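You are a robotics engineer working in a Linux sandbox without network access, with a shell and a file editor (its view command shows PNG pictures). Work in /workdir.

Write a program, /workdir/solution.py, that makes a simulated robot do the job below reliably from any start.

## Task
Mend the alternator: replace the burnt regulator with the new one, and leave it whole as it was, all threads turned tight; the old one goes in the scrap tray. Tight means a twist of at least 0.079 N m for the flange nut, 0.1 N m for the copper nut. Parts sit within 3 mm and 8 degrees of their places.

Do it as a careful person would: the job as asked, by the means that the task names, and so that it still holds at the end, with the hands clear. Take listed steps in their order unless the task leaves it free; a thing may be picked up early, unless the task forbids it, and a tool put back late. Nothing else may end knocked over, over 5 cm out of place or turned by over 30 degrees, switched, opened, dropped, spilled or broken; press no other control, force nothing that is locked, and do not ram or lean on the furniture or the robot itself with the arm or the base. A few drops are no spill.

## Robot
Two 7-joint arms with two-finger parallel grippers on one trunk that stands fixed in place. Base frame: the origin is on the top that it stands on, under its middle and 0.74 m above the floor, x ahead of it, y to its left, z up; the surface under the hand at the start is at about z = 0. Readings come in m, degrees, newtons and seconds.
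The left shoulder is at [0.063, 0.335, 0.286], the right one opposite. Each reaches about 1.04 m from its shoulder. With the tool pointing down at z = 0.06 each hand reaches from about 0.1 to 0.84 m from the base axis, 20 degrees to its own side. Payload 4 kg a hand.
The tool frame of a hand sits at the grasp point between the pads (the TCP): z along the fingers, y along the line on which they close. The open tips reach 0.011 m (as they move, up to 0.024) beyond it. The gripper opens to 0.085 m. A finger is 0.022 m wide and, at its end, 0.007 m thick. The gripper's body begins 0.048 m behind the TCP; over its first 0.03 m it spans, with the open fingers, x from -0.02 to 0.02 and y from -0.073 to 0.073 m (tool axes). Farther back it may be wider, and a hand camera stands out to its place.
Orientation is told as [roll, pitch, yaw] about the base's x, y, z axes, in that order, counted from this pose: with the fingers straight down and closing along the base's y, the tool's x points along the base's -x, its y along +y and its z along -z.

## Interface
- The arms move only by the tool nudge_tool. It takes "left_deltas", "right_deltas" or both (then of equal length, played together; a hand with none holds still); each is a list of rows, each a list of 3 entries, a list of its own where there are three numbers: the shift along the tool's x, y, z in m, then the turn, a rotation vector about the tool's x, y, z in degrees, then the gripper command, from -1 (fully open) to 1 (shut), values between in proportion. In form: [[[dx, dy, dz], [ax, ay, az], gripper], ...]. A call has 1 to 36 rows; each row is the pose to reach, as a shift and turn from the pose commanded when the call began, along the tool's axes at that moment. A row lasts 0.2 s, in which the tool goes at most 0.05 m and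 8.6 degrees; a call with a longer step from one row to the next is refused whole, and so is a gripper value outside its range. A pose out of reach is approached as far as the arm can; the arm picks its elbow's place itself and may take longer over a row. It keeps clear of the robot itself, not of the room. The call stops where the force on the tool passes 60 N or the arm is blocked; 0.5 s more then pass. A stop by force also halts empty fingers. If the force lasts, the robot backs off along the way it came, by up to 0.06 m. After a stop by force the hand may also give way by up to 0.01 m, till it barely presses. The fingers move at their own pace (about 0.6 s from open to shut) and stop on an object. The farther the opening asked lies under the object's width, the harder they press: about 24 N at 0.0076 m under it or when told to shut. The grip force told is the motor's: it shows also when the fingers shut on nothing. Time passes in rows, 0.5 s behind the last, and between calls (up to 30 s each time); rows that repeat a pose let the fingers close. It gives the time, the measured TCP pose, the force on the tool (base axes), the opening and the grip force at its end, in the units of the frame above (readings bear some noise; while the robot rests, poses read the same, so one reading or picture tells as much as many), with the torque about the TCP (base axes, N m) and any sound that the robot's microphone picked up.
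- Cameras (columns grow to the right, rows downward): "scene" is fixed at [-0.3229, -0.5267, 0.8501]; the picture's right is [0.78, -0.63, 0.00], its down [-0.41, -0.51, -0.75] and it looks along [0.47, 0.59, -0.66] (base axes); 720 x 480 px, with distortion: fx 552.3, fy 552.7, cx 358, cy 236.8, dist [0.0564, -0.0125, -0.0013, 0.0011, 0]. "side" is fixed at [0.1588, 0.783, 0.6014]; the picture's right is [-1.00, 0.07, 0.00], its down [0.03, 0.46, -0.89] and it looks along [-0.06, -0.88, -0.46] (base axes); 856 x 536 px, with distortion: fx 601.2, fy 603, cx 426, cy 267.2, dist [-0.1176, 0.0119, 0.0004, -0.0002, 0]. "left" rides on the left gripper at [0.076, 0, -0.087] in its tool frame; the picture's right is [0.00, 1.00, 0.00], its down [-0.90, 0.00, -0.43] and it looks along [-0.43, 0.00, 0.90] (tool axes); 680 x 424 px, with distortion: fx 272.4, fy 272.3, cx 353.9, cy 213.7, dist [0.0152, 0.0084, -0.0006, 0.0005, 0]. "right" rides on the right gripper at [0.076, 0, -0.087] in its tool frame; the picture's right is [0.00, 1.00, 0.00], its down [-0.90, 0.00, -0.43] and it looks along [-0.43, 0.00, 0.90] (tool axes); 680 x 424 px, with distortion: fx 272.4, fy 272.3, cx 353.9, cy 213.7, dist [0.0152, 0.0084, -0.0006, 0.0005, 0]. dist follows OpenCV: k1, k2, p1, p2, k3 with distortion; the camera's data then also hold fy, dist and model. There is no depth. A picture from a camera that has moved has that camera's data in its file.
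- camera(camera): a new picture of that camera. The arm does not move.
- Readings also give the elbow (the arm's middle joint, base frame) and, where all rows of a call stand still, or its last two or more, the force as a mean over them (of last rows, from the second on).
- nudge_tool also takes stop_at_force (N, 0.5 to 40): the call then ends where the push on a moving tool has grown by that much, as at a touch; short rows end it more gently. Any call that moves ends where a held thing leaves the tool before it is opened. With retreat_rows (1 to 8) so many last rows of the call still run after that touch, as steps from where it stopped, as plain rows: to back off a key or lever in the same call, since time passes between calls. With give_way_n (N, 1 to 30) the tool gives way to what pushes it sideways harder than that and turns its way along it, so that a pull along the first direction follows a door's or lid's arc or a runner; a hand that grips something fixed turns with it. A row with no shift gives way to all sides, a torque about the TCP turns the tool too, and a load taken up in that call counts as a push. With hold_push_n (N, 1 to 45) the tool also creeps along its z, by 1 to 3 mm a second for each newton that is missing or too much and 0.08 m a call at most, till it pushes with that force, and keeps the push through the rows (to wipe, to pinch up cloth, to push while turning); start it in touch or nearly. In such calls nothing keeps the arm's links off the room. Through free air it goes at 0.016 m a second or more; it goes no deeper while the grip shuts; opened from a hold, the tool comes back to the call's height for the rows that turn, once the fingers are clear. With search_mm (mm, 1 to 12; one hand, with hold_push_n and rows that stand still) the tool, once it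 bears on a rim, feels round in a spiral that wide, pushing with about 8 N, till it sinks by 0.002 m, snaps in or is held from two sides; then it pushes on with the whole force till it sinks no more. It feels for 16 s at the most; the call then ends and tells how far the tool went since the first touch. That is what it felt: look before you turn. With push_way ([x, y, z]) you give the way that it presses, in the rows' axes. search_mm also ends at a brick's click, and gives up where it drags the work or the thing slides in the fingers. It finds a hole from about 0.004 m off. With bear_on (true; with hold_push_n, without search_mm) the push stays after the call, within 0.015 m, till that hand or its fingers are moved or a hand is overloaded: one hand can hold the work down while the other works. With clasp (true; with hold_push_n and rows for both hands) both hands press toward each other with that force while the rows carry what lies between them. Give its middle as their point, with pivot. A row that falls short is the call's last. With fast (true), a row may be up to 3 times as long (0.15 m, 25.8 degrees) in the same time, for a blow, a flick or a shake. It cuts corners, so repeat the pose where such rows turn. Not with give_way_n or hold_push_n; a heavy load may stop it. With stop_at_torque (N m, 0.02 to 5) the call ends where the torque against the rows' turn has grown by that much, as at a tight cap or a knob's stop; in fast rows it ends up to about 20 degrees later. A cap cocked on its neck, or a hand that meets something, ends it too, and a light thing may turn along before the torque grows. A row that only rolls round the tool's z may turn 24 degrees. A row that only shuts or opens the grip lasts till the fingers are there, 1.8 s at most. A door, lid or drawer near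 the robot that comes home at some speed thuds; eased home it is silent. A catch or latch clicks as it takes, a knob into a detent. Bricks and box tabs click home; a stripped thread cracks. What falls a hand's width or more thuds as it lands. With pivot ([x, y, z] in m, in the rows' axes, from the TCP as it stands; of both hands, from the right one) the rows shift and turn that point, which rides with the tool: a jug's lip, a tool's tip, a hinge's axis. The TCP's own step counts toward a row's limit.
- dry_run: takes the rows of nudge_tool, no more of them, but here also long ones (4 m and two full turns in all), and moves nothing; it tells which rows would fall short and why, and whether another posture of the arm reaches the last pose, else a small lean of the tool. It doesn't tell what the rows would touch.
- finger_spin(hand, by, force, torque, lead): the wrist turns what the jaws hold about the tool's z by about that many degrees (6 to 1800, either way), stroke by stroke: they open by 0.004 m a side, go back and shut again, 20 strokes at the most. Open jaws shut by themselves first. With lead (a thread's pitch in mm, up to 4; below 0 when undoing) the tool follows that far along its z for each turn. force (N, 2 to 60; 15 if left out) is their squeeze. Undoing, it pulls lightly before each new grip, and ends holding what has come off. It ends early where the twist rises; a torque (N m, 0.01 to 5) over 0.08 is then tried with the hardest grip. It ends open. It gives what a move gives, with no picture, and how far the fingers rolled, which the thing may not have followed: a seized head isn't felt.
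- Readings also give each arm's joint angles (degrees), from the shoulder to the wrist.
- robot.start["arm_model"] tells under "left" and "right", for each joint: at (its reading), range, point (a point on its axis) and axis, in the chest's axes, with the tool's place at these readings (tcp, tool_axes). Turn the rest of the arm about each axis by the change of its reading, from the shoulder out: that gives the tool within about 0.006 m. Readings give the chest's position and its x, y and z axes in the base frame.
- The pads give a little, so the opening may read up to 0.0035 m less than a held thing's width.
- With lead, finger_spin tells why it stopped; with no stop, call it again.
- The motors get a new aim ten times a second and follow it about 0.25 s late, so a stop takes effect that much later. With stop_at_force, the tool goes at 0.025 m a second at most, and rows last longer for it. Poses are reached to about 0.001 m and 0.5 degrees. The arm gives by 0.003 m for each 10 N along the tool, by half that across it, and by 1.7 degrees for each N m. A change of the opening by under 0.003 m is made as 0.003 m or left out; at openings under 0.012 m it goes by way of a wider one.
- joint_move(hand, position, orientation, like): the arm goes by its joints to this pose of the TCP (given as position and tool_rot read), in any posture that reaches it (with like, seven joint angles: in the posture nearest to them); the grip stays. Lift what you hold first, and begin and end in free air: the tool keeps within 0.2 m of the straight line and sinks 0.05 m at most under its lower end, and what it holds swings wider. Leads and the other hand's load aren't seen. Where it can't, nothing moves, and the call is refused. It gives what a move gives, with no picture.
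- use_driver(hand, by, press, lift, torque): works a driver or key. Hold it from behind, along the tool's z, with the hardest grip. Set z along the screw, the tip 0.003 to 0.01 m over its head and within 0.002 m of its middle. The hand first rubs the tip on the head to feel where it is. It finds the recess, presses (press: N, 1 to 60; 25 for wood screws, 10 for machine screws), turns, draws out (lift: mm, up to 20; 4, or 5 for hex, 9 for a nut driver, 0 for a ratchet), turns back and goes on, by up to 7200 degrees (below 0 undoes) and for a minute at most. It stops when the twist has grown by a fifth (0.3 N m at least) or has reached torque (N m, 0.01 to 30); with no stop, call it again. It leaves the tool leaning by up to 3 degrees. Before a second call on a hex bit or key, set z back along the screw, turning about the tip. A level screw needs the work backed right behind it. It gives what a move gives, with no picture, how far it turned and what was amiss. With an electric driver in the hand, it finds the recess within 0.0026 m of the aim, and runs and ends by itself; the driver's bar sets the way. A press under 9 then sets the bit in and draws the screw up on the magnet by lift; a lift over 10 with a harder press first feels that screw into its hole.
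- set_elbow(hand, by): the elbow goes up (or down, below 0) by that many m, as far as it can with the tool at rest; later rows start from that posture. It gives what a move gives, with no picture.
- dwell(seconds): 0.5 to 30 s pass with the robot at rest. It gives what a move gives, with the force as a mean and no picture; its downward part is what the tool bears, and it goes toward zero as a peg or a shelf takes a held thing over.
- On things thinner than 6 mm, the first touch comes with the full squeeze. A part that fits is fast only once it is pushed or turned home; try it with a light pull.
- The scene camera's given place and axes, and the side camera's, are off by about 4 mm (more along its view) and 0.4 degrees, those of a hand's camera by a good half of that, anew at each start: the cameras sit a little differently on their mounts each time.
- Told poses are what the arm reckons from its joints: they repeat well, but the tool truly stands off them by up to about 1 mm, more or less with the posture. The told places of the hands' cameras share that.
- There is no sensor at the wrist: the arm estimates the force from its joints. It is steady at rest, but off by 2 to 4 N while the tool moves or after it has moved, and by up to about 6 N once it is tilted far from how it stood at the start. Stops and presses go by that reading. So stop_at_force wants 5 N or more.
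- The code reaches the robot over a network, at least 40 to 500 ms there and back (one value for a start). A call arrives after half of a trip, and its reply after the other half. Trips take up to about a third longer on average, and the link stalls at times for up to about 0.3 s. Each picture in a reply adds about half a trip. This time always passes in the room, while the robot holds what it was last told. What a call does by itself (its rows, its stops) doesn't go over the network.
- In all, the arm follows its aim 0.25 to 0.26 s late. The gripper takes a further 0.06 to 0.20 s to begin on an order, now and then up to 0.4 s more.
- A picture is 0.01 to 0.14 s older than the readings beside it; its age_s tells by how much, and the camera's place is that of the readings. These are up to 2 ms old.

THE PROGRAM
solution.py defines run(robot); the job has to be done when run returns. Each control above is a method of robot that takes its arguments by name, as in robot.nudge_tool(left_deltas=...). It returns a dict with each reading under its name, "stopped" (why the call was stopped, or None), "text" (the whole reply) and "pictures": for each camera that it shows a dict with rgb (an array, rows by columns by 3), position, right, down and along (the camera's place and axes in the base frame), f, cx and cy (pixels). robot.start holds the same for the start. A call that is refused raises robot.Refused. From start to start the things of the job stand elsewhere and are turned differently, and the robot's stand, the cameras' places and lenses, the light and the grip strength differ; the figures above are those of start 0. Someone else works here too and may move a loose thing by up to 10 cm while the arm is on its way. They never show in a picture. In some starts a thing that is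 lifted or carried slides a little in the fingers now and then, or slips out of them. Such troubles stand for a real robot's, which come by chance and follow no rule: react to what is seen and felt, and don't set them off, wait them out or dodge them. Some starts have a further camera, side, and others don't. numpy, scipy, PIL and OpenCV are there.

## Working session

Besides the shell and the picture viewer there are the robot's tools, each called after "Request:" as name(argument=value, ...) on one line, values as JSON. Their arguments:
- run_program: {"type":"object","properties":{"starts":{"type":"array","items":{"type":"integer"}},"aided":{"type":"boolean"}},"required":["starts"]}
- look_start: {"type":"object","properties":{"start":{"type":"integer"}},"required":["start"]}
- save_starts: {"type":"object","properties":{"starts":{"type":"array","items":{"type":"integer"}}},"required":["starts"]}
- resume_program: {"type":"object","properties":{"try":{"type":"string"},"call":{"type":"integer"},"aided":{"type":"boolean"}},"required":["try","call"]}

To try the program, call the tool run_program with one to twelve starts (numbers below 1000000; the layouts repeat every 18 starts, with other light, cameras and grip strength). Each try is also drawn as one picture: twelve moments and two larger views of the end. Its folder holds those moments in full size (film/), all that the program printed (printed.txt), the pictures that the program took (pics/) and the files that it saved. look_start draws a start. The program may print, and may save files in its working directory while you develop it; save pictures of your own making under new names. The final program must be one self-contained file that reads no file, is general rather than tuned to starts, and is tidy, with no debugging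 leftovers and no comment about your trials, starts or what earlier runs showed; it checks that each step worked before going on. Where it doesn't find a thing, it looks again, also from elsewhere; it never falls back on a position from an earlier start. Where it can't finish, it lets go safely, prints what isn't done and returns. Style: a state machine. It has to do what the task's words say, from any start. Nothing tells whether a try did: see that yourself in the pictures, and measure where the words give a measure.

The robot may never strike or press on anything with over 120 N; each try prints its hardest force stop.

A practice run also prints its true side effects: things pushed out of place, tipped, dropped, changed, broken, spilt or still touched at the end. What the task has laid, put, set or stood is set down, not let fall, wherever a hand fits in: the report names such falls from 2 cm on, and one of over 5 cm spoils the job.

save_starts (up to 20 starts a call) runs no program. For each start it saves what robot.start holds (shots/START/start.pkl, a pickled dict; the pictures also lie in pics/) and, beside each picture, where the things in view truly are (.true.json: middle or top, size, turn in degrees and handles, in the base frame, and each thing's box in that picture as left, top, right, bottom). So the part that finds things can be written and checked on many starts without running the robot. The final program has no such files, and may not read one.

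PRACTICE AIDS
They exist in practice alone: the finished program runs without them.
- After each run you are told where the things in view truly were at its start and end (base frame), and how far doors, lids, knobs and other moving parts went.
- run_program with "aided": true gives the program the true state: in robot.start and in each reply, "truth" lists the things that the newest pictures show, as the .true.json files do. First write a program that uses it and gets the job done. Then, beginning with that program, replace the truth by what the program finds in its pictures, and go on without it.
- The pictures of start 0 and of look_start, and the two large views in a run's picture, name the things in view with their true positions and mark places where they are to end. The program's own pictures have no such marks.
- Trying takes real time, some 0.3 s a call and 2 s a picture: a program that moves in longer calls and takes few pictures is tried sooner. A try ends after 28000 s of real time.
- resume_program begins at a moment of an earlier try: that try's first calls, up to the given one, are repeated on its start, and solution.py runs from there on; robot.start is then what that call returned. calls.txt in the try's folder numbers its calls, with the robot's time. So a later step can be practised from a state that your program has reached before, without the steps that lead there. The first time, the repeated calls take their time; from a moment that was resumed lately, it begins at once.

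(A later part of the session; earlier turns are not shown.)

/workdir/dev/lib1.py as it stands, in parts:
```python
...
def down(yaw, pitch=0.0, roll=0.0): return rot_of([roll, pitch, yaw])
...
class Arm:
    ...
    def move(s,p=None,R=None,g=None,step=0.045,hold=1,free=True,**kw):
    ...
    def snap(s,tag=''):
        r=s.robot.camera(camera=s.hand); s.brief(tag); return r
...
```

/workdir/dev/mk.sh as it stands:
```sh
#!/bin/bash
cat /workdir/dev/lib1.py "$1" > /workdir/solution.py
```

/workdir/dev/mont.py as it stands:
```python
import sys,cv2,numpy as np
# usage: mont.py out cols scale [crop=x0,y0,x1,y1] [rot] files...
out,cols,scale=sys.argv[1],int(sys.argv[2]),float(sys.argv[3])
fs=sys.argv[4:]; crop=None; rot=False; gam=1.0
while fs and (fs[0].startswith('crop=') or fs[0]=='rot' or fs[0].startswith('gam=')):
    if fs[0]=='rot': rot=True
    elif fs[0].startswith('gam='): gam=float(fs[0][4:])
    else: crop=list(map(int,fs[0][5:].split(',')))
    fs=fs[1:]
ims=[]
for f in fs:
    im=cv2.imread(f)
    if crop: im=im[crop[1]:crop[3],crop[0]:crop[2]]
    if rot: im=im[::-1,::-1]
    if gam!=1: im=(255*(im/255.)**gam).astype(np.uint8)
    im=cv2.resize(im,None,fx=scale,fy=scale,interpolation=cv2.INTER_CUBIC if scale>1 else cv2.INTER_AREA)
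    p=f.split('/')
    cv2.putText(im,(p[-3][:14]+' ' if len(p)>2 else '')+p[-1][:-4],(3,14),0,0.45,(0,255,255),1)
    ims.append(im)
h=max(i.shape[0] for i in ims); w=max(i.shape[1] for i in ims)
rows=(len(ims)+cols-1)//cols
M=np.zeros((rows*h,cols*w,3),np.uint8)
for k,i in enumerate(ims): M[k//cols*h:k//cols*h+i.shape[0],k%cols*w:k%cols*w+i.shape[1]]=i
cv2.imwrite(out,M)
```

View /workdir/tmp/a.png

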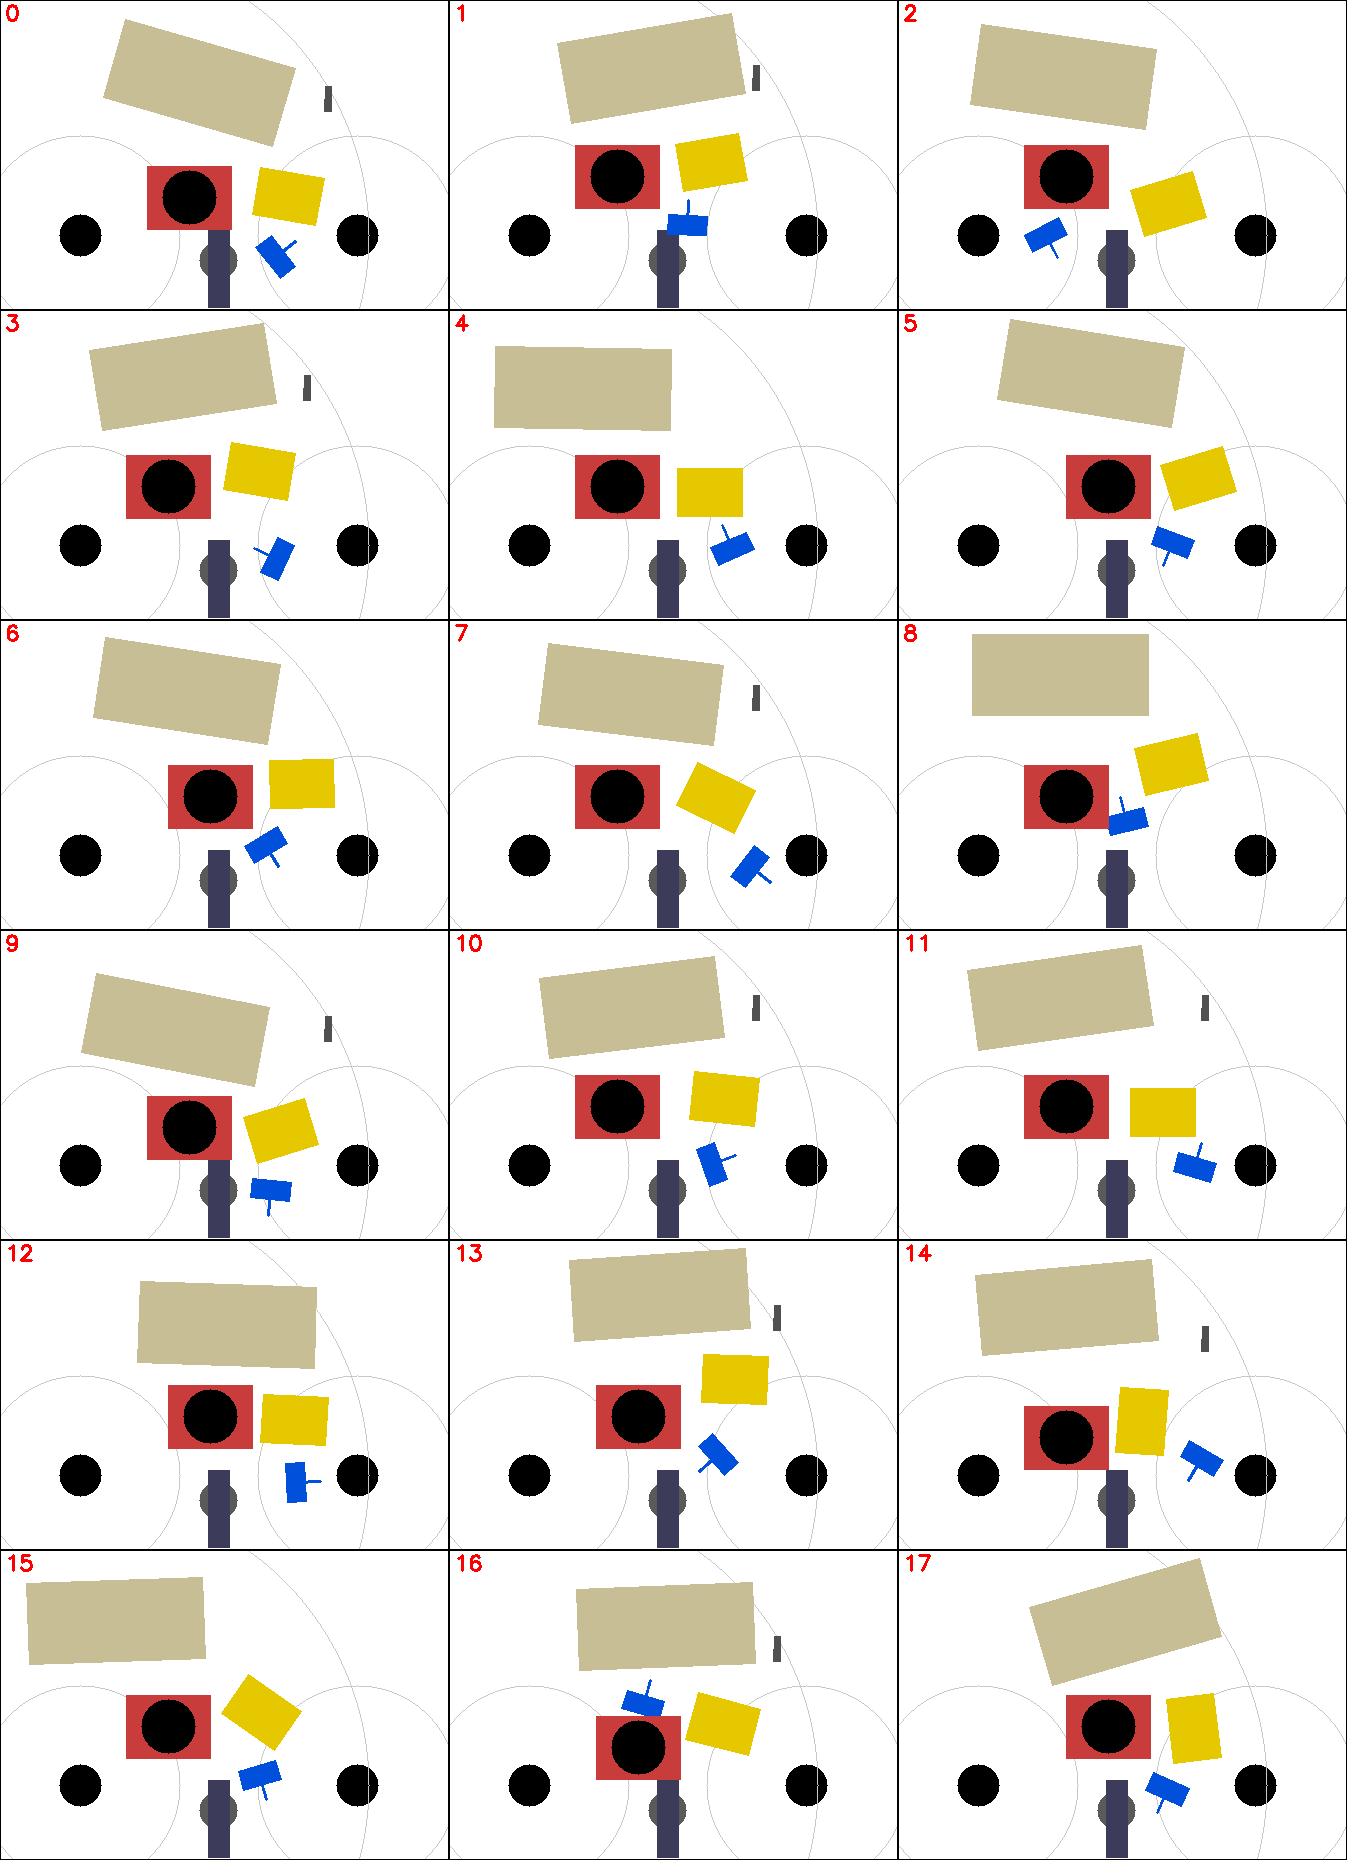

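```bash
cd /workdir && P=runs/010_start0/pics; Q=runs/011_start0/pics; python3 dev/mont.py tmp/c.png 2 1.0 runs/008_start1/pics/{003_right,007_left,009_left,021_left}.png $P/{248,254}_left.png && python3 dev/mont.py tmp/b.png 4 3 crop=295,175,410,300 gam=0.8 $P/{266,268,270,275,281,293}_left.png $Q/{359,362,366,373,376,380}_left.png
```

```text
[ WARN:0@0.046] global loadsave.cpp:275 findDecoder imread_('runs/008_start1/pics/021_left.png'): can't open/read file: check file path/integrity
Traceback (most recent call last):
  File "/workdir/dev/mont.py", line 16, in <module>
    im=cv2.resize(im,None,fx=scale,fy=scale,interpolation=cv2.INTER_CUBIC if scale>1 else cv2.INTER_AREA)
cv2.error: OpenCV(4.12.0) /io/opencv/modules/imgproc/src/resize.cpp:4208: error: (-215:Assertion failed) !ssize.empty() in function 'resize'
```

View /workdir/tmp/c.png

```text
The path /workdir/tmp/c.png does not exist. Please provide a valid path.
```

View /workdir/tmp/b.png

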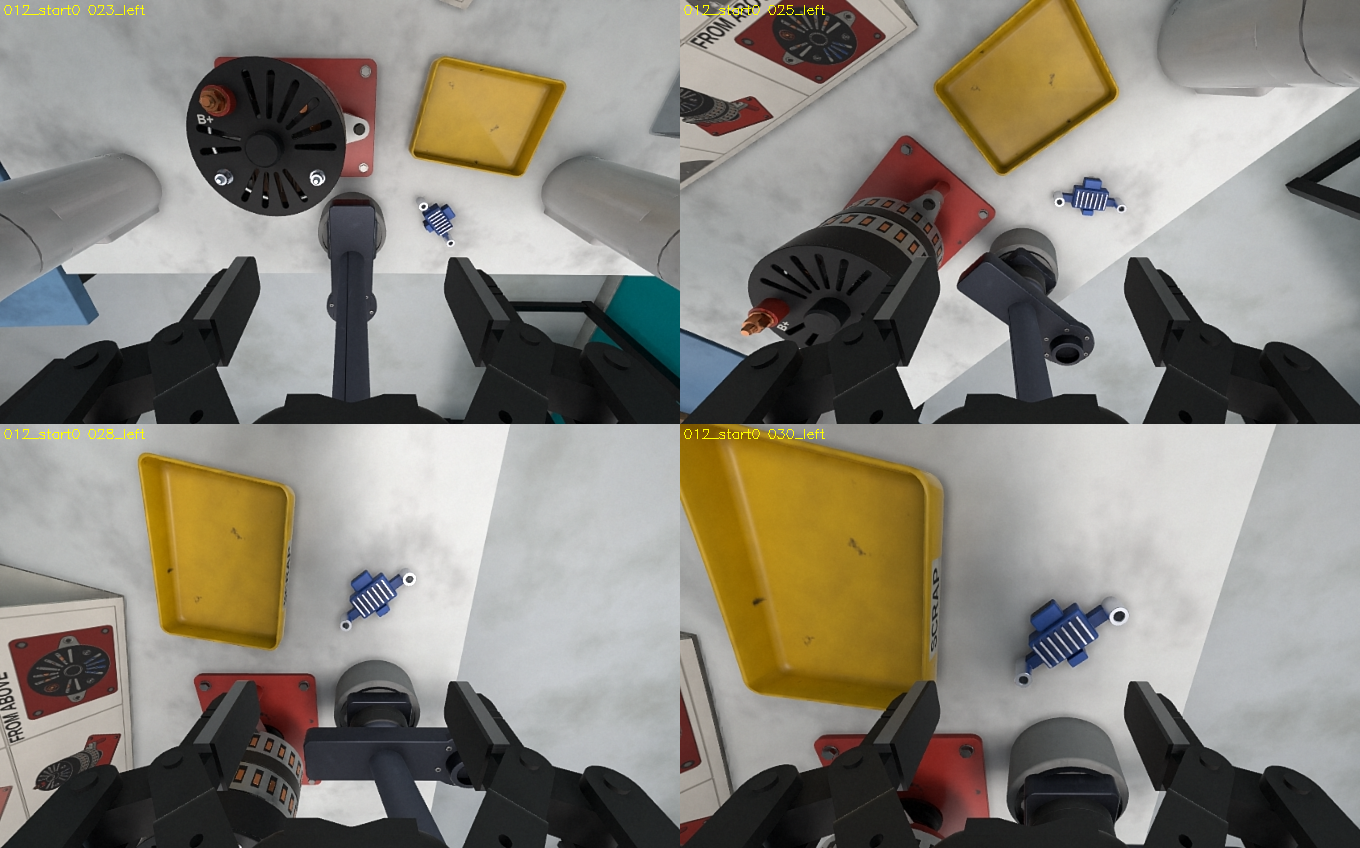

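```bash
cd /workdir && sed -i 's/^ims=\[\]$/import os\nif os.path.exists(out): os.remove(out)\nfs=[f for f in fs if os.path.exists(f) or print("missing",f)]\nims=[]/' dev/mont.py; P=runs/010_start0/pics; Q=runs/011_start0/pics; python3 dev/mont.py tmp/c.png 2 1.0 $(ls runs/008_start1/pics/*.png | grep -v /000 | head -4) $P/{245,254}_left.png && python3 dev/mont.py tmp/b.png 4 3 crop=295,175,410,300 gam=0.8 $P/{266,268,270,275,281,293}_left.png $Q/{359,362,366,373,376,380}_left.png
```

```text
(no output)
```

View /workdir/tmp/c.png

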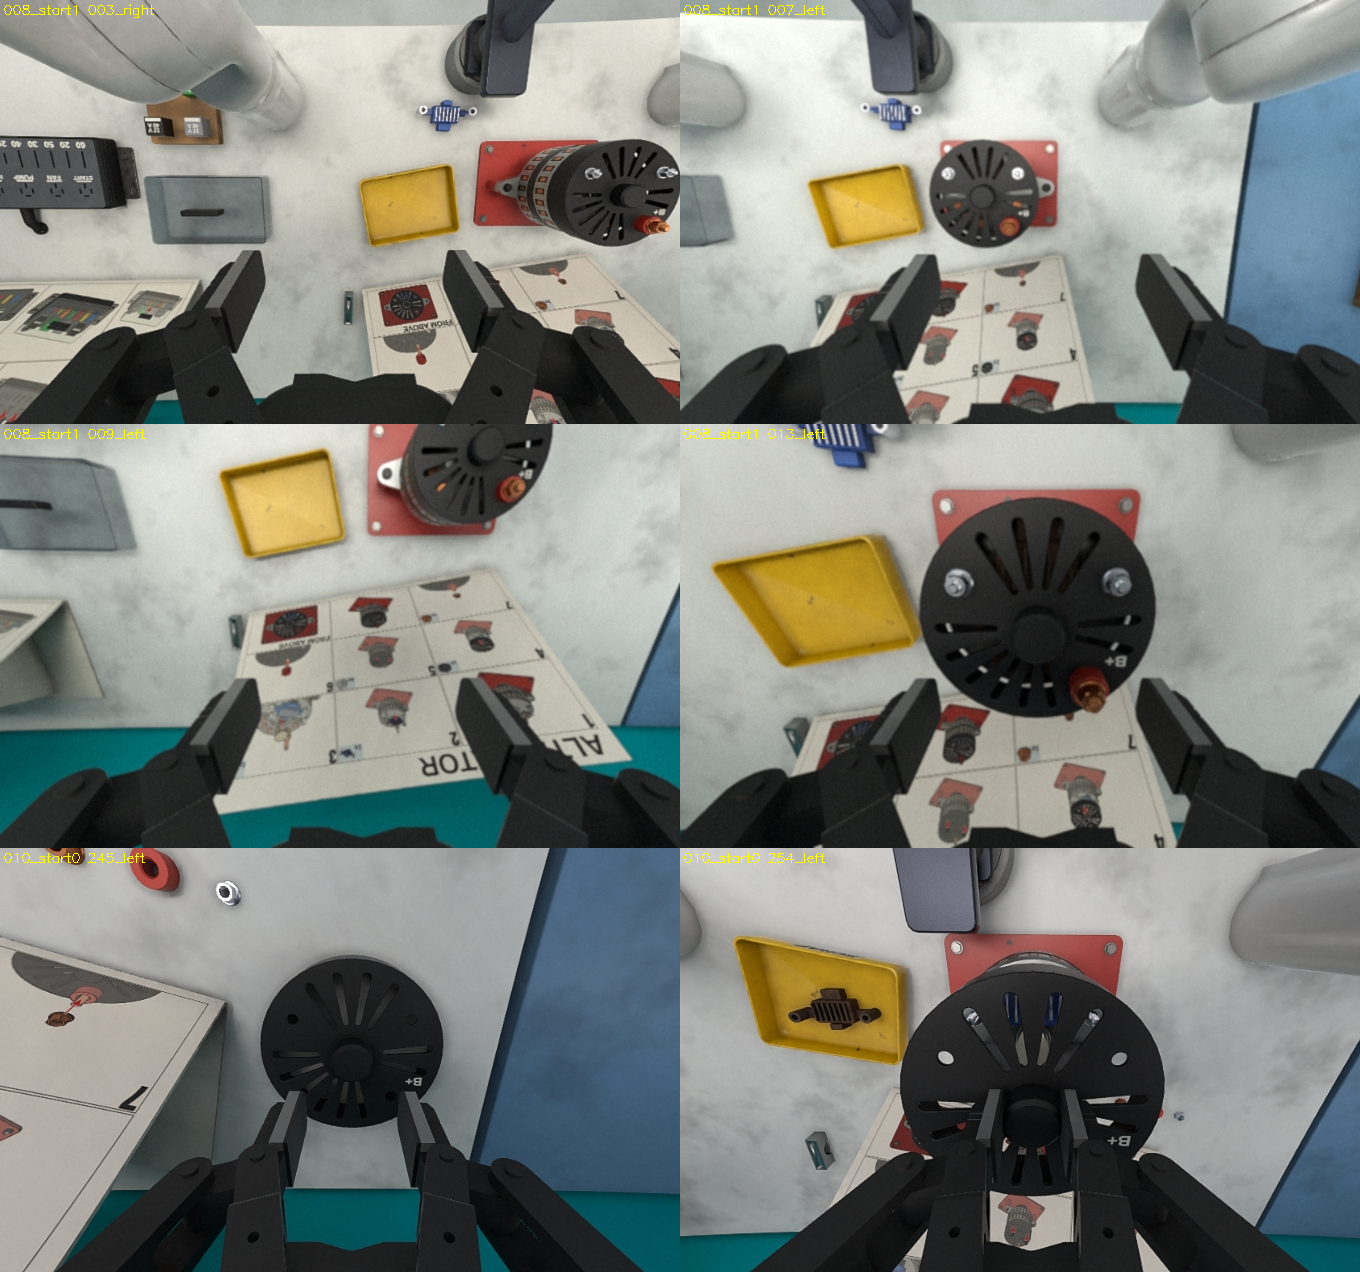

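View /workdir/tmp/b.png

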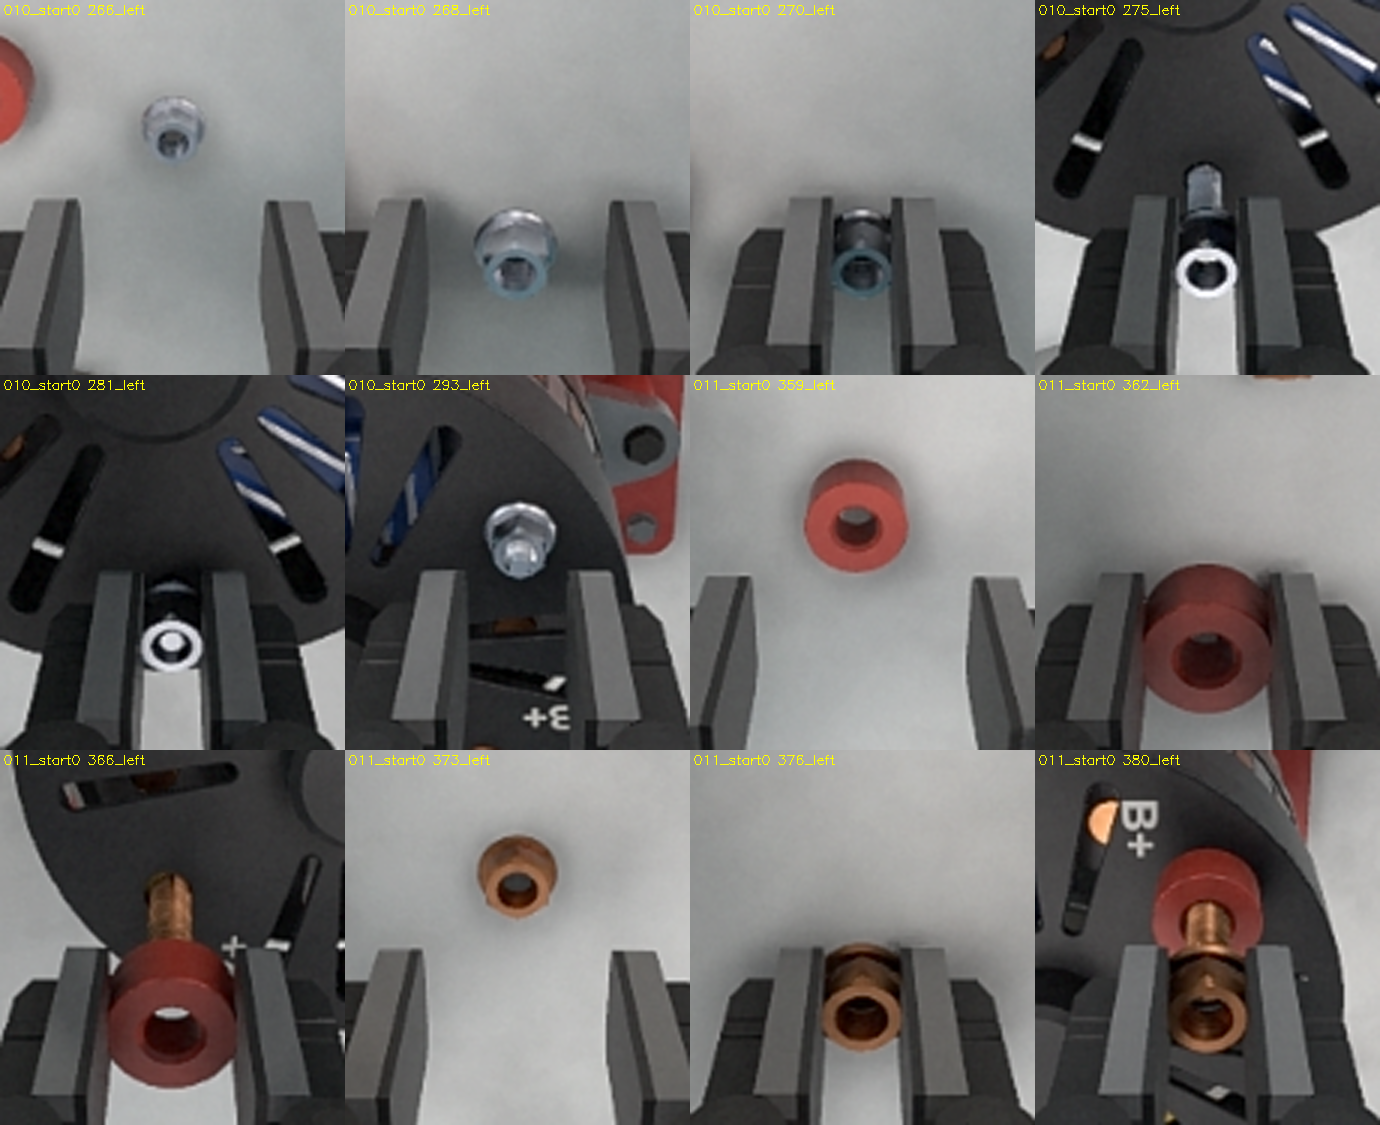

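```bash
cd /workdir && cat > dev/e11.py <<'EOF'

def run(robot):
    L = Arm(robot,'left'); Rr = Arm(robot,'right')
    Rr.move([0.30,-0.52,0.42],down(0))
    T={}
    for p in [(0.33,0.17),(0.35,-0.12),(0.13,-0.13),(0.17,0.10)]:
        L.move([*p,0.38],down(90)); r=L.snap('survey'); T.update({t['name']:t for t in r['truth']})
    json.dump(T,open('truth.json','w'))
    c=np.array(T['alternator cover']['centre']); az=math.degrees(math.atan2(c[1]-0.33,c[0]-0.06))
    for h,z in ((az,0.27),(az-120,0.22),(az,0.22),(az+120,0.22)):
        R=down(h+180); p=np.array([c[0],c[1],z])+R@[-0.015,0,0]
        L.move(p,R); L.snap('alt')
    L.move(p+[0,0,0.1])
EOF
sh dev/mk.sh dev/e11.py
```

```text
(no output)
```

Request:
run_program(starts=[18,19,20,21,22,23,24,25,26,33,34,35], aided=true)

```text
start 18: the program ran to its end; ended at 40 s after 19 calls; force stops 0; side effects: none; picture: runs/013_start18/film.png
truly, at the start (base frame, m): new regulator middle [0.009, -0.135, 0.012], turned 38.0 degrees; alternator cover middle [0.15, 0.07, 0.153], turned -90.0 degrees; insulating bush middle [0.185, 0.1, 0.167], turned -90.0 degrees; flange nut middle [0.124, 0.11, 0.165], turned -90.0 degrees; flange nut middle [0.124, 0.03, 0.165], turned -90.0 degrees; copper nut middle [0.185, 0.1, 0.177], turned -90.0 degrees; burnt regulator middle [0.117, 0.07, 0.146], turned -90.0 degrees; scrap top [0.154, -0.166, 0.004], turned -100.0 degrees; alternator leaflet middle [0.423, 0.046, 0.133], turned -106.0 degrees; bearing cap middle [0.385, -0.26, 0.01], turned -92.0 degrees; scrap tray middle [0.154, -0.166, 0.015], turned -100.0 degrees
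truly, at the end (base frame, m): new regulator middle [0.009, -0.135, 0.012], turned 38.0 degrees; alternator cover middle [0.15, 0.07, 0.153], turned -90.0 degrees; insulating bush middle [0.185, 0.1, 0.167], turned -90.0 degrees; flange nut middle [0.124, 0.11, 0.165], turned -90.0 degrees; flange nut middle [0.124, 0.03, 0.165], turned -90.0 degrees; copper nut middle [0.185, 0.1, 0.177], turned -90.0 degrees; burnt regulator middle [0.117, 0.07, 0.146], turned -90.0 degrees; scrap top [0.154, -0.166, 0.004], turned -100.0 degrees; alternator leaflet middle [0.423, 0.046, 0.133], turned -106.0 degrees; scrap tray middle [0.154, -0.166, 0.015], turned -100.0 degrees; clear lid middle [0.19, -0.495, 0.032], turned -90.0 degrees; fuse board leaflet middle [0.424, -0.75, 0.133], turned -90.0 degrees

start 19: the program ran to its end; ended at 40 s after 19 calls; force stops 0; side effects: none; picture: runs/013_start19/film.png
truly, at the start (base frame, m): new regulator middle [0.085, -0.047, 0.012], turned 88.0 degrees; slip ring guard middle [0.198, 0.12, 0.146], turned -90.0 degrees; alternator cover middle [0.2, 0.12, 0.153], turned -90.0 degrees; insulating bush middle [0.235, 0.15, 0.167], turned -90.0 degrees; flange nut middle [0.174, 0.16, 0.165], turned -90.0 degrees; flange nut middle [0.174, 0.08, 0.165], turned -90.0 degrees; copper nut middle [0.235, 0.15, 0.177], turned -90.0 degrees; burnt regulator middle [0.167, 0.12, 0.146], turned -90.0 degrees; scrap top [0.235, -0.103, 0.004], turned -80.0 degrees; alternator leaflet middle [0.458, 0.04, 0.133], turned -80.0 degrees; bearing cap middle [0.435, -0.21, 0.01], turned -92.0 degrees
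truly, at the end (base frame, m): new regulator middle [0.085, -0.047, 0.012], turned 88.0 degrees; slip ring guard middle [0.198, 0.12, 0.146], turned -90.0 degrees; alternator cover middle [0.2, 0.12, 0.153], turned -90.0 degrees; insulating bush middle [0.235, 0.15, 0.167], turned -90.0 degrees; flange nut middle [0.174, 0.16, 0.165], turned -90.0 degrees; flange nut middle [0.174, 0.08, 0.165], turned -90.0 degrees; copper nut middle [0.235, 0.15, 0.177], turned -90.0 degrees; burnt regulator middle [0.167, 0.12, 0.146], turned -90.0 degrees; scrap top [0.235, -0.103, 0.004], turned -80.0 degrees; alternator leaflet middle [0.458, 0.04, 0.133], turned -80.0 degrees; scrap tray middle [0.235, -0.103, 0.015], turned -80.0 degrees; clear lid middle [0.24, -0.445, 0.032], turned -90.0 degrees; fuse board leaflet middle [0.474, -0.7, 0.133], turned -90.0 degrees; black relay middle [0.105, -0.51, 0.026], turned -90.0 degrees; grey relay middle [0.105, -0.45, 0.026], turned -90.0 degrees

start 20: the program ran to its end; ended at 46 s after 19 calls; force stops 0; side effects: none; picture: runs/013_start20/film.png
truly, at the start (base frame, m): new regulator middle [0.062, 0.169, 0.012], turned -63.0 degrees; slip ring guard middle [0.198, 0.12, 0.146], turned -90.0 degrees; alternator cover middle [0.2, 0.12, 0.153], turned -90.0 degrees; insulating bush middle [0.235, 0.15, 0.167], turned -90.0 degrees; flange nut middle [0.174, 0.16, 0.165], turned -90.0 degrees; flange nut middle [0.174, 0.08, 0.165], turned -90.0 degrees; copper nut middle [0.235, 0.15, 0.177], turned -90.0 degrees; burnt regulator middle [0.167, 0.12, 0.146], turned -90.0 degrees; scrap top [0.136, -0.122, 0.004], turned -73.0 degrees; alternator leaflet middle [0.438, 0.128, 0.133],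 turned -98.0 degrees; bearing cap middle [0.435, -0.21, 0.01], turned -92.0 degrees
truly, at the end (base frame, m): new regulator middle [0.062, 0.169, 0.012], turned -63.0 degrees; slip ring guard middle [0.198, 0.12, 0.146], turned -90.0 degrees; alternator cover middle [0.2, 0.12, 0.153], turned -90.0 degrees; insulating bush middle [0.235, 0.15, 0.167], turned -90.0 degrees; flange nut middle [0.174, 0.16, 0.165], turned -90.0 degrees; flange nut middle [0.174, 0.08, 0.165], turned -90.0 degrees; copper nut middle [0.235, 0.15, 0.177], turned -90.0 degrees; burnt regulator middle [0.167, 0.12, 0.146], turned -90.0 degrees; scrap top [0.136, -0.122, 0.004], turned -73.0 degrees; alternator leaflet middle [0.438, 0.128, 0.133], turned -98.0 degrees; scrap tray middle [0.136, -0.122, 0.015], turned -73.0 degrees; clear lid middle [0.24, -0.445, 0.032], turned -90.0 degrees; fuse board leaflet middle [0.474, -0.7, 0.133], turned -90.0 degrees; black relay middle [0.105, -0.51, 0.026], turned -90.0 degrees; grey relay middle [0.105, -0.45, 0.026], turned -90.0 degrees

start 21: the program ran to its end; ended at 35 s after 19 calls; force stops 0; side effects: none; picture: runs/013_start21/film.png
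truly, at the start (base frame, m): new regulator middle [0.029, -0.14, 0.012], turned 155.0 degrees; slip ring guard middle [0.198, 0.12, 0.146], turned -90.0 degrees; alternator cover middle [0.2, 0.12, 0.153], turned -90.0 degrees; insulating bush middle [0.235, 0.15, 0.167], turned -90.0 degrees; flange nut middle [0.174, 0.16, 0.165], turned -90.0 degrees; flange nut middle [0.174, 0.08, 0.165], turned -90.0 degrees; copper nut middle [0.235, 0.15, 0.177], turned -90.0 degrees; burnt regulator middle [0.167, 0.12, 0.146], turned -90.0 degrees; scrap top [0.237, -0.096, 0.004], turned -100.0 degrees; alternator leaflet middle [0.462, 0.085, 0.133], turned -80.0 degrees
truly, at the end (base frame, m): new regulator middle [0.029, -0.14, 0.012], turned 155.0 degrees; slip ring guard middle [0.198, 0.12, 0.146], turned -90.0 degrees; alternator cover middle [0.2, 0.12, 0.153], turned -90.0 degrees; insulating bush middle [0.235, 0.15, 0.167], turned -90.0 degrees; flange nut middle [0.174, 0.16, 0.165], turned -90.0 degrees; flange nut middle [0.174, 0.08, 0.165], turned -90.0 degrees; copper nut middle [0.235, 0.15, 0.177], turned -90.0 degrees; burnt regulator middle [0.167, 0.12, 0.146], turned -90.0 degrees; scrap top [0.237, -0.096, 0.004], turned -100.0 degrees; alternator leaflet middle [0.462, 0.085, 0.133], turned -80.0 degrees; scrap tray middle [0.237, -0.096, 0.015], turned -100.0 degrees; clear lid middle [0.24, -0.445, 0.032], turned -90.0 degrees; fuse board leaflet middle [0.474, -0.7, 0.133], turned -90.0 degrees; black relay middle [0.105, -0.51, 0.026], turned -90.0 degrees; grey relay middle [0.105, -0.45, 0.026], turned -90.0 degrees

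start 22: the program ran to its end; ended at 39 s after 19 calls; force stops 0; side effects: none; picture: runs/013_start22/film.png
truly, at the start (base frame, m): new regulator middle [0.053, -0.154, 0.012], turned 113.0 degrees; alternator cover middle [0.2, 0.12, 0.153], turned -90.0 degrees; insulating bush middle [0.235, 0.15, 0.167], turned -90.0 degrees; flange nut middle [0.174, 0.16, 0.165], turned -90.0 degrees; flange nut middle [0.174, 0.08, 0.165], turned -90.0 degrees; copper nut middle [0.235, 0.15, 0.177], turned -90.0 degrees; burnt regulator middle [0.167, 0.12, 0.146], turned -90.0 degrees; scrap top [0.186, -0.1, 0.004], turned -90.0 degrees; alternator leaflet middle [0.435, 0.202, 0.133], turned -91.0 degrees; bearing cap middle [0.435, -0.21, 0.01], turned -92.0 degrees; scrap tray middle [0.186, -0.1, 0.015], turned -90.0 degrees
truly, at the end (base frame, m): new regulator middle [0.053, -0.154, 0.012], turned 113.0 degrees; alternator cover middle [0.2, 0.12, 0.153], turned -90.0 degrees; insulating bush middle [0.235, 0.15, 0.167], turned -90.0 degrees; flange nut middle [0.174, 0.16, 0.165], turned -90.0 degrees; flange nut middle [0.174, 0.08, 0.165], turned -90.0 degrees; copper nut middle [0.235, 0.15, 0.177], turned -90.0 degrees; burnt regulator middle [0.167, 0.12, 0.146], turned -90.0 degrees; scrap top [0.186, -0.1, 0.004], turned -90.0 degrees; alternator leaflet middle [0.435, 0.202, 0.133], turned -91.0 degrees; scrap tray middle [0.186, -0.1, 0.015], turned -90.0 degrees; clear lid middle [0.24, -0.445, 0.032], turned -90.0 degrees; fuse board leaflet middle [0.474, -0.7, 0.133], turned -90.0 degrees; grey relay middle [0.105, -0.45, 0.026], turned -90.0 degrees

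start 23: the program ran to its end; ended at 37 s after 19 calls; force stops 0; side effects: none; picture: runs/013_start23/film.png
truly, at the start (base frame, m): new regulator middle [0.068, -0.133, 0.012], turned -111.0 degrees; alternator cover middle [0.2, 0.02, 0.153], turned -90.0 degrees; insulating bush middle [0.235, 0.05, 0.167], turned -90.0 degrees; flange nut middle [0.174, 0.06, 0.165], turned -90.0 degrees; flange nut middle [0.174, -0.02, 0.165], turned -90.0 degrees; copper nut middle [0.235, 0.05, 0.177], turned -90.0 degrees; burnt regulator middle [0.167, 0.02, 0.146], turned -90.0 degrees; scrap top [0.22, -0.194, 0.004], turned -73.0 degrees; alternator leaflet middle [0.47, 0.062, 0.133], turned -99.0 degrees; bearing cap middle [0.435, -0.31, 0.01], turned -92.0 degrees; scrap tray middle [0.22, -0.194, 0.015], turned -73.0 degrees
truly, at the end (base frame, m): new regulator middle [0.068, -0.133, 0.012], turned -111.0 degrees; alternator cover middle [0.2, 0.02, 0.153], turned -90.0 degrees; insulating bush middle [0.235, 0.05, 0.167], turned -90.0 degrees; flange nut middle [0.174, 0.06, 0.165], turned -90.0 degrees; flange nut middle [0.174, -0.02, 0.165], turned -90.0 degrees; copper nut middle [0.235, 0.05, 0.177], turned -90.0 degrees; burnt regulator middle [0.167, 0.02, 0.146], turned -90.0 degrees; scrap top [0.22, -0.194, 0.004], turned -73.0 degrees; alternator leaflet middle [0.47, 0.062, 0.133], turned -99.0 degrees; scrap tray middle [0.22, -0.194, 0.015], turned -73.0 degrees; clear lid middle [0.24, -0.545, 0.032], turned -90.0 degrees; grey relay middle [0.105, -0.55, 0.026], turned -90.0 degrees; black relay middle [0.105, -0.61, 0.026], turned -90.0 degrees

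start 24: the program ran to its end; ended at 36 s after 19 calls; force stops 0; side effects: none; picture: runs/013_start24/film.png
truly, at the start (base frame, m): new regulator middle [0.085, -0.112, 0.012], turned -59.0 degrees; alternator cover middle [0.2, 0.02, 0.153], turned -90.0 degrees; insulating bush middle [0.235, 0.05, 0.167], turned -90.0 degrees; flange nut middle [0.174, 0.06, 0.165], turned -90.0 degrees; flange nut middle [0.174, -0.02, 0.165], turned -90.0 degrees; copper nut middle [0.235, 0.05, 0.177], turned -90.0 degrees; burnt regulator middle [0.167, 0.02, 0.146], turned -90.0 degrees; scrap top [0.23, -0.197, 0.004], turned -89.0 degrees; alternator leaflet middle [0.452, 0.077, 0.133], turned -99.0 degrees
truly, at the end (base frame, m): new regulator middle [0.085, -0.112, 0.012], turned -59.0 degrees; alternator cover middle [0.2, 0.02, 0.153], turned -90.0 degrees; insulating bush middle [0.235, 0.05, 0.167], turned -90.0 degrees; flange nut middle [0.174, 0.06, 0.165], turned -90.0 degrees; flange nut middle [0.174, -0.02, 0.165], turned -90.0 degrees; copper nut middle [0.235, 0.05, 0.177], turned -90.0 degrees; burnt regulator middle [0.167, 0.02, 0.146], turned -90.0 degrees; scrap top [0.23, -0.197, 0.004], turned -89.0 degrees; alternator leaflet middle [0.452, 0.077, 0.133], turned -99.0 degrees; scrap tray middle [0.23, -0.197, 0.015], turned -89.0 degrees; clear lid middle [0.24, -0.545, 0.032], turned -90.0 degrees; grey relay middle [0.105, -0.55, 0.026], turned -90.0 degrees; black relay middle [0.105, -0.61, 0.026], turned -90.0 degrees

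start 25: the program ran to its end; ended at 39 s after 19 calls; force stops 0; side effects: none; picture: runs/013_start25/film.png
truly, at the start (base frame, m): new regulator middle [0.034, -0.196, 0.012], turned -38.0 degrees; alternator cover middle [0.2, 0.12, 0.153], turned -90.0 degrees; insulating bush middle [0.235, 0.15, 0.167], turned -90.0 degrees; flange nut middle [0.174, 0.16, 0.165], turned -90.0 degrees; flange nut middle [0.174, 0.08, 0.165], turned -90.0 degrees; copper nut middle [0.235, 0.15, 0.177], turned -90.0 degrees; burnt regulator middle [0.167, 0.12, 0.146], turned -90.0 degrees; scrap top [0.197, -0.115, 0.004], turned -116.0 degrees; alternator leaflet middle [0.443, 0.087, 0.133], turned -97.0 degrees; bearing cap middle [0.435, -0.21, 0.01], turned -92.0 degrees
truly, at the end (base frame, m): new regulator middle [0.034, -0.196, 0.012], turned -38.0 degrees; alternator cover middle [0.2, 0.12, 0.153], turned -90.0 degrees; insulating bush middle [0.235, 0.15, 0.167], turned -90.0 degrees; flange nut middle [0.174, 0.16, 0.165], turned -90.0 degrees; flange nut middle [0.174, 0.08, 0.165], turned -90.0 degrees; copper nut middle [0.235, 0.15, 0.177], turned -90.0 degrees; burnt regulator middle [0.167, 0.12, 0.146], turned -90.0 degrees; scrap top [0.197, -0.115, 0.004], turned -116.0 degrees; alternator leaflet middle [0.443, 0.087, 0.133], turned -97.0 degrees; scrap tray middle [0.197, -0.115, 0.015], turned -116.0 degrees; clear lid middle [0.24, -0.445, 0.032], turned -90.0 degrees; fuse board leaflet middle [0.474, -0.7, 0.133], turned -90.0 degrees; black relay middle [0.105, -0.51, 0.026], turned -90.0 degrees; grey relay middle [0.105, -0.45, 0.026], turned -90.0 degrees

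start 26: the program ran to its end; ended at 43 s after 19 calls; force stops 0; side effects: none; picture: runs/013_start26/film.png
truly, at the start (base frame, m): new regulator middle [0.141, -0.024, 0.012], turned 104.0 degrees; alternator cover middle [0.2, 0.12, 0.153], turned -90.0 degrees; insulating bush middle [0.235, 0.15, 0.167], turned -90.0 degrees; flange nut middle [0.174, 0.16, 0.165], turned -90.0 degrees; flange nut middle [0.174, 0.08, 0.165], turned -90.0 degrees; copper nut middle [0.235, 0.15, 0.177], turned -90.0 degrees; burnt regulator middle [0.167, 0.12, 0.146], turned -90.0 degrees; scrap top [0.277, -0.13, 0.004], turned -77.0 degrees; alternator leaflet middle [0.49, 0.134, 0.133], turned -90.0 degrees
truly, at the end (base frame, m): new regulator middle [0.141, -0.024, 0.012], turned 104.0 degrees; alternator cover middle [0.2, 0.12, 0.153], turned -90.0 degrees; insulating bush middle [0.235, 0.15, 0.167], turned -90.0 degrees; flange nut middle [0.174, 0.16, 0.165], turned -90.0 degrees; flange nut middle [0.174, 0.08, 0.165], turned -90.0 degrees; copper nut middle [0.235, 0.15, 0.177], turned -90.0 degrees; burnt regulator middle [0.167, 0.12, 0.146], turned -90.0 degrees; scrap top [0.277, -0.13, 0.004], turned -77.0 degrees; alternator leaflet middle [0.49, 0.134, 0.133], turned -90.0 degrees; clear lid middle [0.24, -0.445, 0.032], turned -90.0 degrees; scrap tray middle [0.277, -0.13, 0.015], turned -77.0 degrees; fuse board leaflet middle [0.474, -0.7, 0.133], turned -90.0 degrees; black relay middle [0.105, -0.51, 0.026], turned -90.0 degrees; grey relay middle [0.105, -0.45, 0.026], turned -90.0 degrees

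start 33: the program ran to its end; ended at 36 s after 19 calls; force stops 0; side effects: none; picture: runs/013_start33/film.png
truly, at the start (base frame, m): new regulator middle [0.084, -0.097, 0.012], turned -74.0 degrees; alternator cover middle [0.2, 0.12, 0.153], turned -90.0 degrees; insulating bush middle [0.235, 0.15, 0.167], turned -90.0 degrees; flange nut middle [0.174, 0.16, 0.165], turned -90.0 degrees; flange nut middle [0.174, 0.08, 0.165], turned -90.0 degrees; copper nut middle [0.235, 0.15, 0.177], turned -90.0 degrees; burnt regulator middle [0.167, 0.12, 0.146], turned -90.0 degrees; scrap top [0.234, -0.102, 0.004], turned -125.0 degrees; alternator leaflet middle [0.453, 0.245, 0.133], turned -88.0 degrees
truly, at the end (base frame, m): new regulator middle [0.084, -0.097, 0.012], turned -74.0 degrees; alternator cover middle [0.2, 0.12, 0.153], turned -90.0 degrees; insulating bush middle [0.235, 0.15, 0.167], turned -90.0 degrees; flange nut middle [0.174, 0.16, 0.165], turned -90.0 degrees; flange nut middle [0.174, 0.08, 0.165], turned -90.0 degrees; copper nut middle [0.235, 0.15, 0.177], turned -90.0 degrees; burnt regulator middle [0.167, 0.12, 0.146], turned -90.0 degrees; scrap top [0.234, -0.102, 0.004], turned -125.0 degrees; alternator leaflet middle [0.453, 0.245, 0.133], turned -88.0 degrees; scrap tray middle [0.234, -0.102, 0.015], turned -125.0 degrees; clear lid middle [0.24, -0.445, 0.032], turned -90.0 degrees; fuse board leaflet middle [0.474, -0.7, 0.133], turned -90.0 degrees; grey relay middle [0.105, -0.45, 0.026], turned -90.0 degrees

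start 34: the program ran to its end; ended at 39 s after 19 calls; force stops 0; side effects: none; picture: runs/013_start34/film.png
truly, at the start (base frame, m): new regulator middle [0.252, 0.059, 0.012], turned 74.0 degrees; alternator cover middle [0.15, 0.07, 0.153], turned -90.0 degrees; insulating bush middle [0.185, 0.1, 0.167], turned -90.0 degrees; flange nut middle [0.124, 0.11, 0.165], turned -90.0 degrees; flange nut middle [0.124, 0.03, 0.165], turned -90.0 degrees; copper nut middle [0.185, 0.1, 0.177], turned -90.0 degrees; burnt regulator middle [0.117, 0.07, 0.146], turned -90.0 degrees; scrap top [0.206, -0.132, 0.004], turned -105.0 degrees; alternator leaflet middle [0.439, 0.004, 0.133], turned -88.0 degrees; scrap tray middle [0.206, -0.132, 0.015], turned -105.0 degrees; bearing cap middle [0.385, -0.26, 0.01], turned -92.0 degrees
truly, at the end (base frame, m): new regulator middle [0.252, 0.059, 0.012], turned 74.0 degrees; alternator cover middle [0.15, 0.07, 0.153], turned -90.0 degrees; insulating bush middle [0.185, 0.1, 0.167], turned -90.0 degrees; flange nut middle [0.124, 0.11, 0.165], turned -90.0 degrees; flange nut middle [0.124, 0.03, 0.165], turned -90.0 degrees; copper nut middle [0.185, 0.1, 0.177], turned -90.0 degrees; burnt regulator middle [0.117, 0.07, 0.146], turned -90.0 degrees; scrap top [0.206, -0.132, 0.004], turned -105.0 degrees; scrap tray middle [0.206, -0.132, 0.015], turned -105.0 degrees; alternator leaflet middle [0.439, 0.004, 0.133], turned -88.0 degrees; clear lid middle [0.19, -0.495, 0.032], turned -90.0 degrees; fuse board leaflet middle [0.424, -0.75, 0.133], turned -90.0 degrees

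start 35: the program ran to its end; ended at 35 s after 19 calls; force stops 0; side effects: none; picture: runs/013_start35/film.png
truly, at the start (base frame, m): new regulator middle [0.051, -0.12, 0.012], turned -113.0 degrees; alternator cover middle [0.2, 0.02, 0.153], turned -90.0 degrees; insulating bush middle [0.235, 0.05, 0.167], turned -90.0 degrees; flange nut middle [0.174, 0.06, 0.165], turned -90.0 degrees; flange nut middle [0.174, -0.02, 0.165], turned -90.0 degrees; copper nut middle [0.235, 0.05, 0.177], turned -90.0 degrees; burnt regulator middle [0.167, 0.02, 0.146], turned -90.0 degrees; scrap top [0.196, -0.183, 0.004], turned -173.0 degrees; alternator leaflet middle [0.45, -0.021, 0.133], turned -74.0 degrees; bearing cap middle [0.435, -0.31, 0.01], turned -92.0 degrees; scrap tray middle [0.196, -0.183, 0.015], turned -173.0 degrees
truly, at the end (base frame, m): new regulator middle [0.051, -0.12, 0.012], turned -113.0 degrees; alternator cover middle [0.2, 0.02, 0.153], turned -90.0 degrees; insulating bush middle [0.235, 0.05, 0.167], turned -90.0 degrees; flange nut middle [0.174, 0.06, 0.165], turned -90.0 degrees; flange nut middle [0.174, -0.02, 0.165], turned -90.0 degrees; copper nut middle [0.235, 0.05, 0.177], turned -90.0 degrees; burnt regulator middle [0.167, 0.02, 0.146], turned -90.0 degrees; scrap top [0.196, -0.183, 0.004], turned -173.0 degrees; alternator leaflet middle [0.45, -0.021, 0.133], turned -74.0 degrees; scrap tray middle [0.196, -0.183, 0.015], turned -173.0 degrees; clear lid middle [0.24, -0.545, 0.032], turned -90.0 degrees; grey relay middle [0.105, -0.55, 0.026], turned -90.0 degrees; black relay middle [0.105, -0.61, 0.026], turned -90.0 degrees
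```

```bash
cd /workdir && ls runs/013_start20/pics | grep png | tr '\n' ' '; python3 dev/mont.py tmp/c.png 4 0.6 $(for s in 20 22 34 35; do ls runs/013_start$s/pics/*.png | grep -v /000 | head -4; done) $(ls runs/013_start20/pics/*.png | tail -4); grep -h "alt " runs/013_start{20,35}/log.txt | cut -c1-170
```

```text
000_left.png 000_right.png 000_scene.png 000_side.png 006_left.png 008_left.png 011_left.png 013_left.png 016_left.png 018_left.png 021_left.png 023_left.png [30] alt p=[0.1924, 0.1327, 0.2701] e=[0.4 0.1 0.1] rot=[0.1, -0.2, 123.6] F=[0.4, -0.7, 1.1] Tz=-0.06 w=0.0851 gf=0.1 q7=4.6 
[34] alt p=[0.2154, 0.1211, 0.22] e=[0.3 0.1 0. ] rot=[0.1, -0.2, 3.7] F=[0.2, 0.0, 1.3] Tz=0.07 w=0.0851 gf=0.1 q7=122.8 
[39] alt p=[0.192, 0.1325, 0.2203] e=[0.2 0.  0.2] rot=[-0.1, -0.1, 123.6] F=[0.6, -0.3, 1.0] Tz=-0.12 w=0.0851 gf=0.1 q7=1.8 
[43] alt p=[0.1932, 0.1062, 0.2197] e=[-0.1 -0.2 -0.2] rot=[0.0, 0.0, -116.4] F=[0.2, 0.6, 0.3] Tz=-0.08 w=0.0851 gf=0.1 q7=-122.9 
[22] alt p=[0.1936, 0.0335, 0.2696] e=[-0.1 -0.1 -0.2] rot=[0.0, -0.1, 114.5] F=[0.2, 1.9, -1.2] Tz=0.27 w=0.0853 gf=0.1 q7=-2.7 
[26] alt p=[0.2154, 0.0183, 0.2203] e=[ 0.3 -0.1  0.2] rot=[0.1, 0.1, -5.6] F=[-0.3, 0.0, 1.5] Tz=0.15 w=0.0853 gf=0.1 q7=112.8 
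[30] alt p=[0.1936, 0.0342, 0.22] e=[-0.1  0.3  0. ] rot=[0.3, 0.0, 114.1] F=[0.3, -1.2, -0.2] Tz=0.14 w=0.0853 gf=0.2 q7=-2.4 
[34] alt p=[0.1912, 0.0073, 0.2196] e=[-0.  -0.3 -0.2] rot=[0.1, 0.1, -125.6] F=[-0.8, 1.1, -0.9] Tz=0.1 w=0.0853 gf=0.0 q7=-122.7 
```

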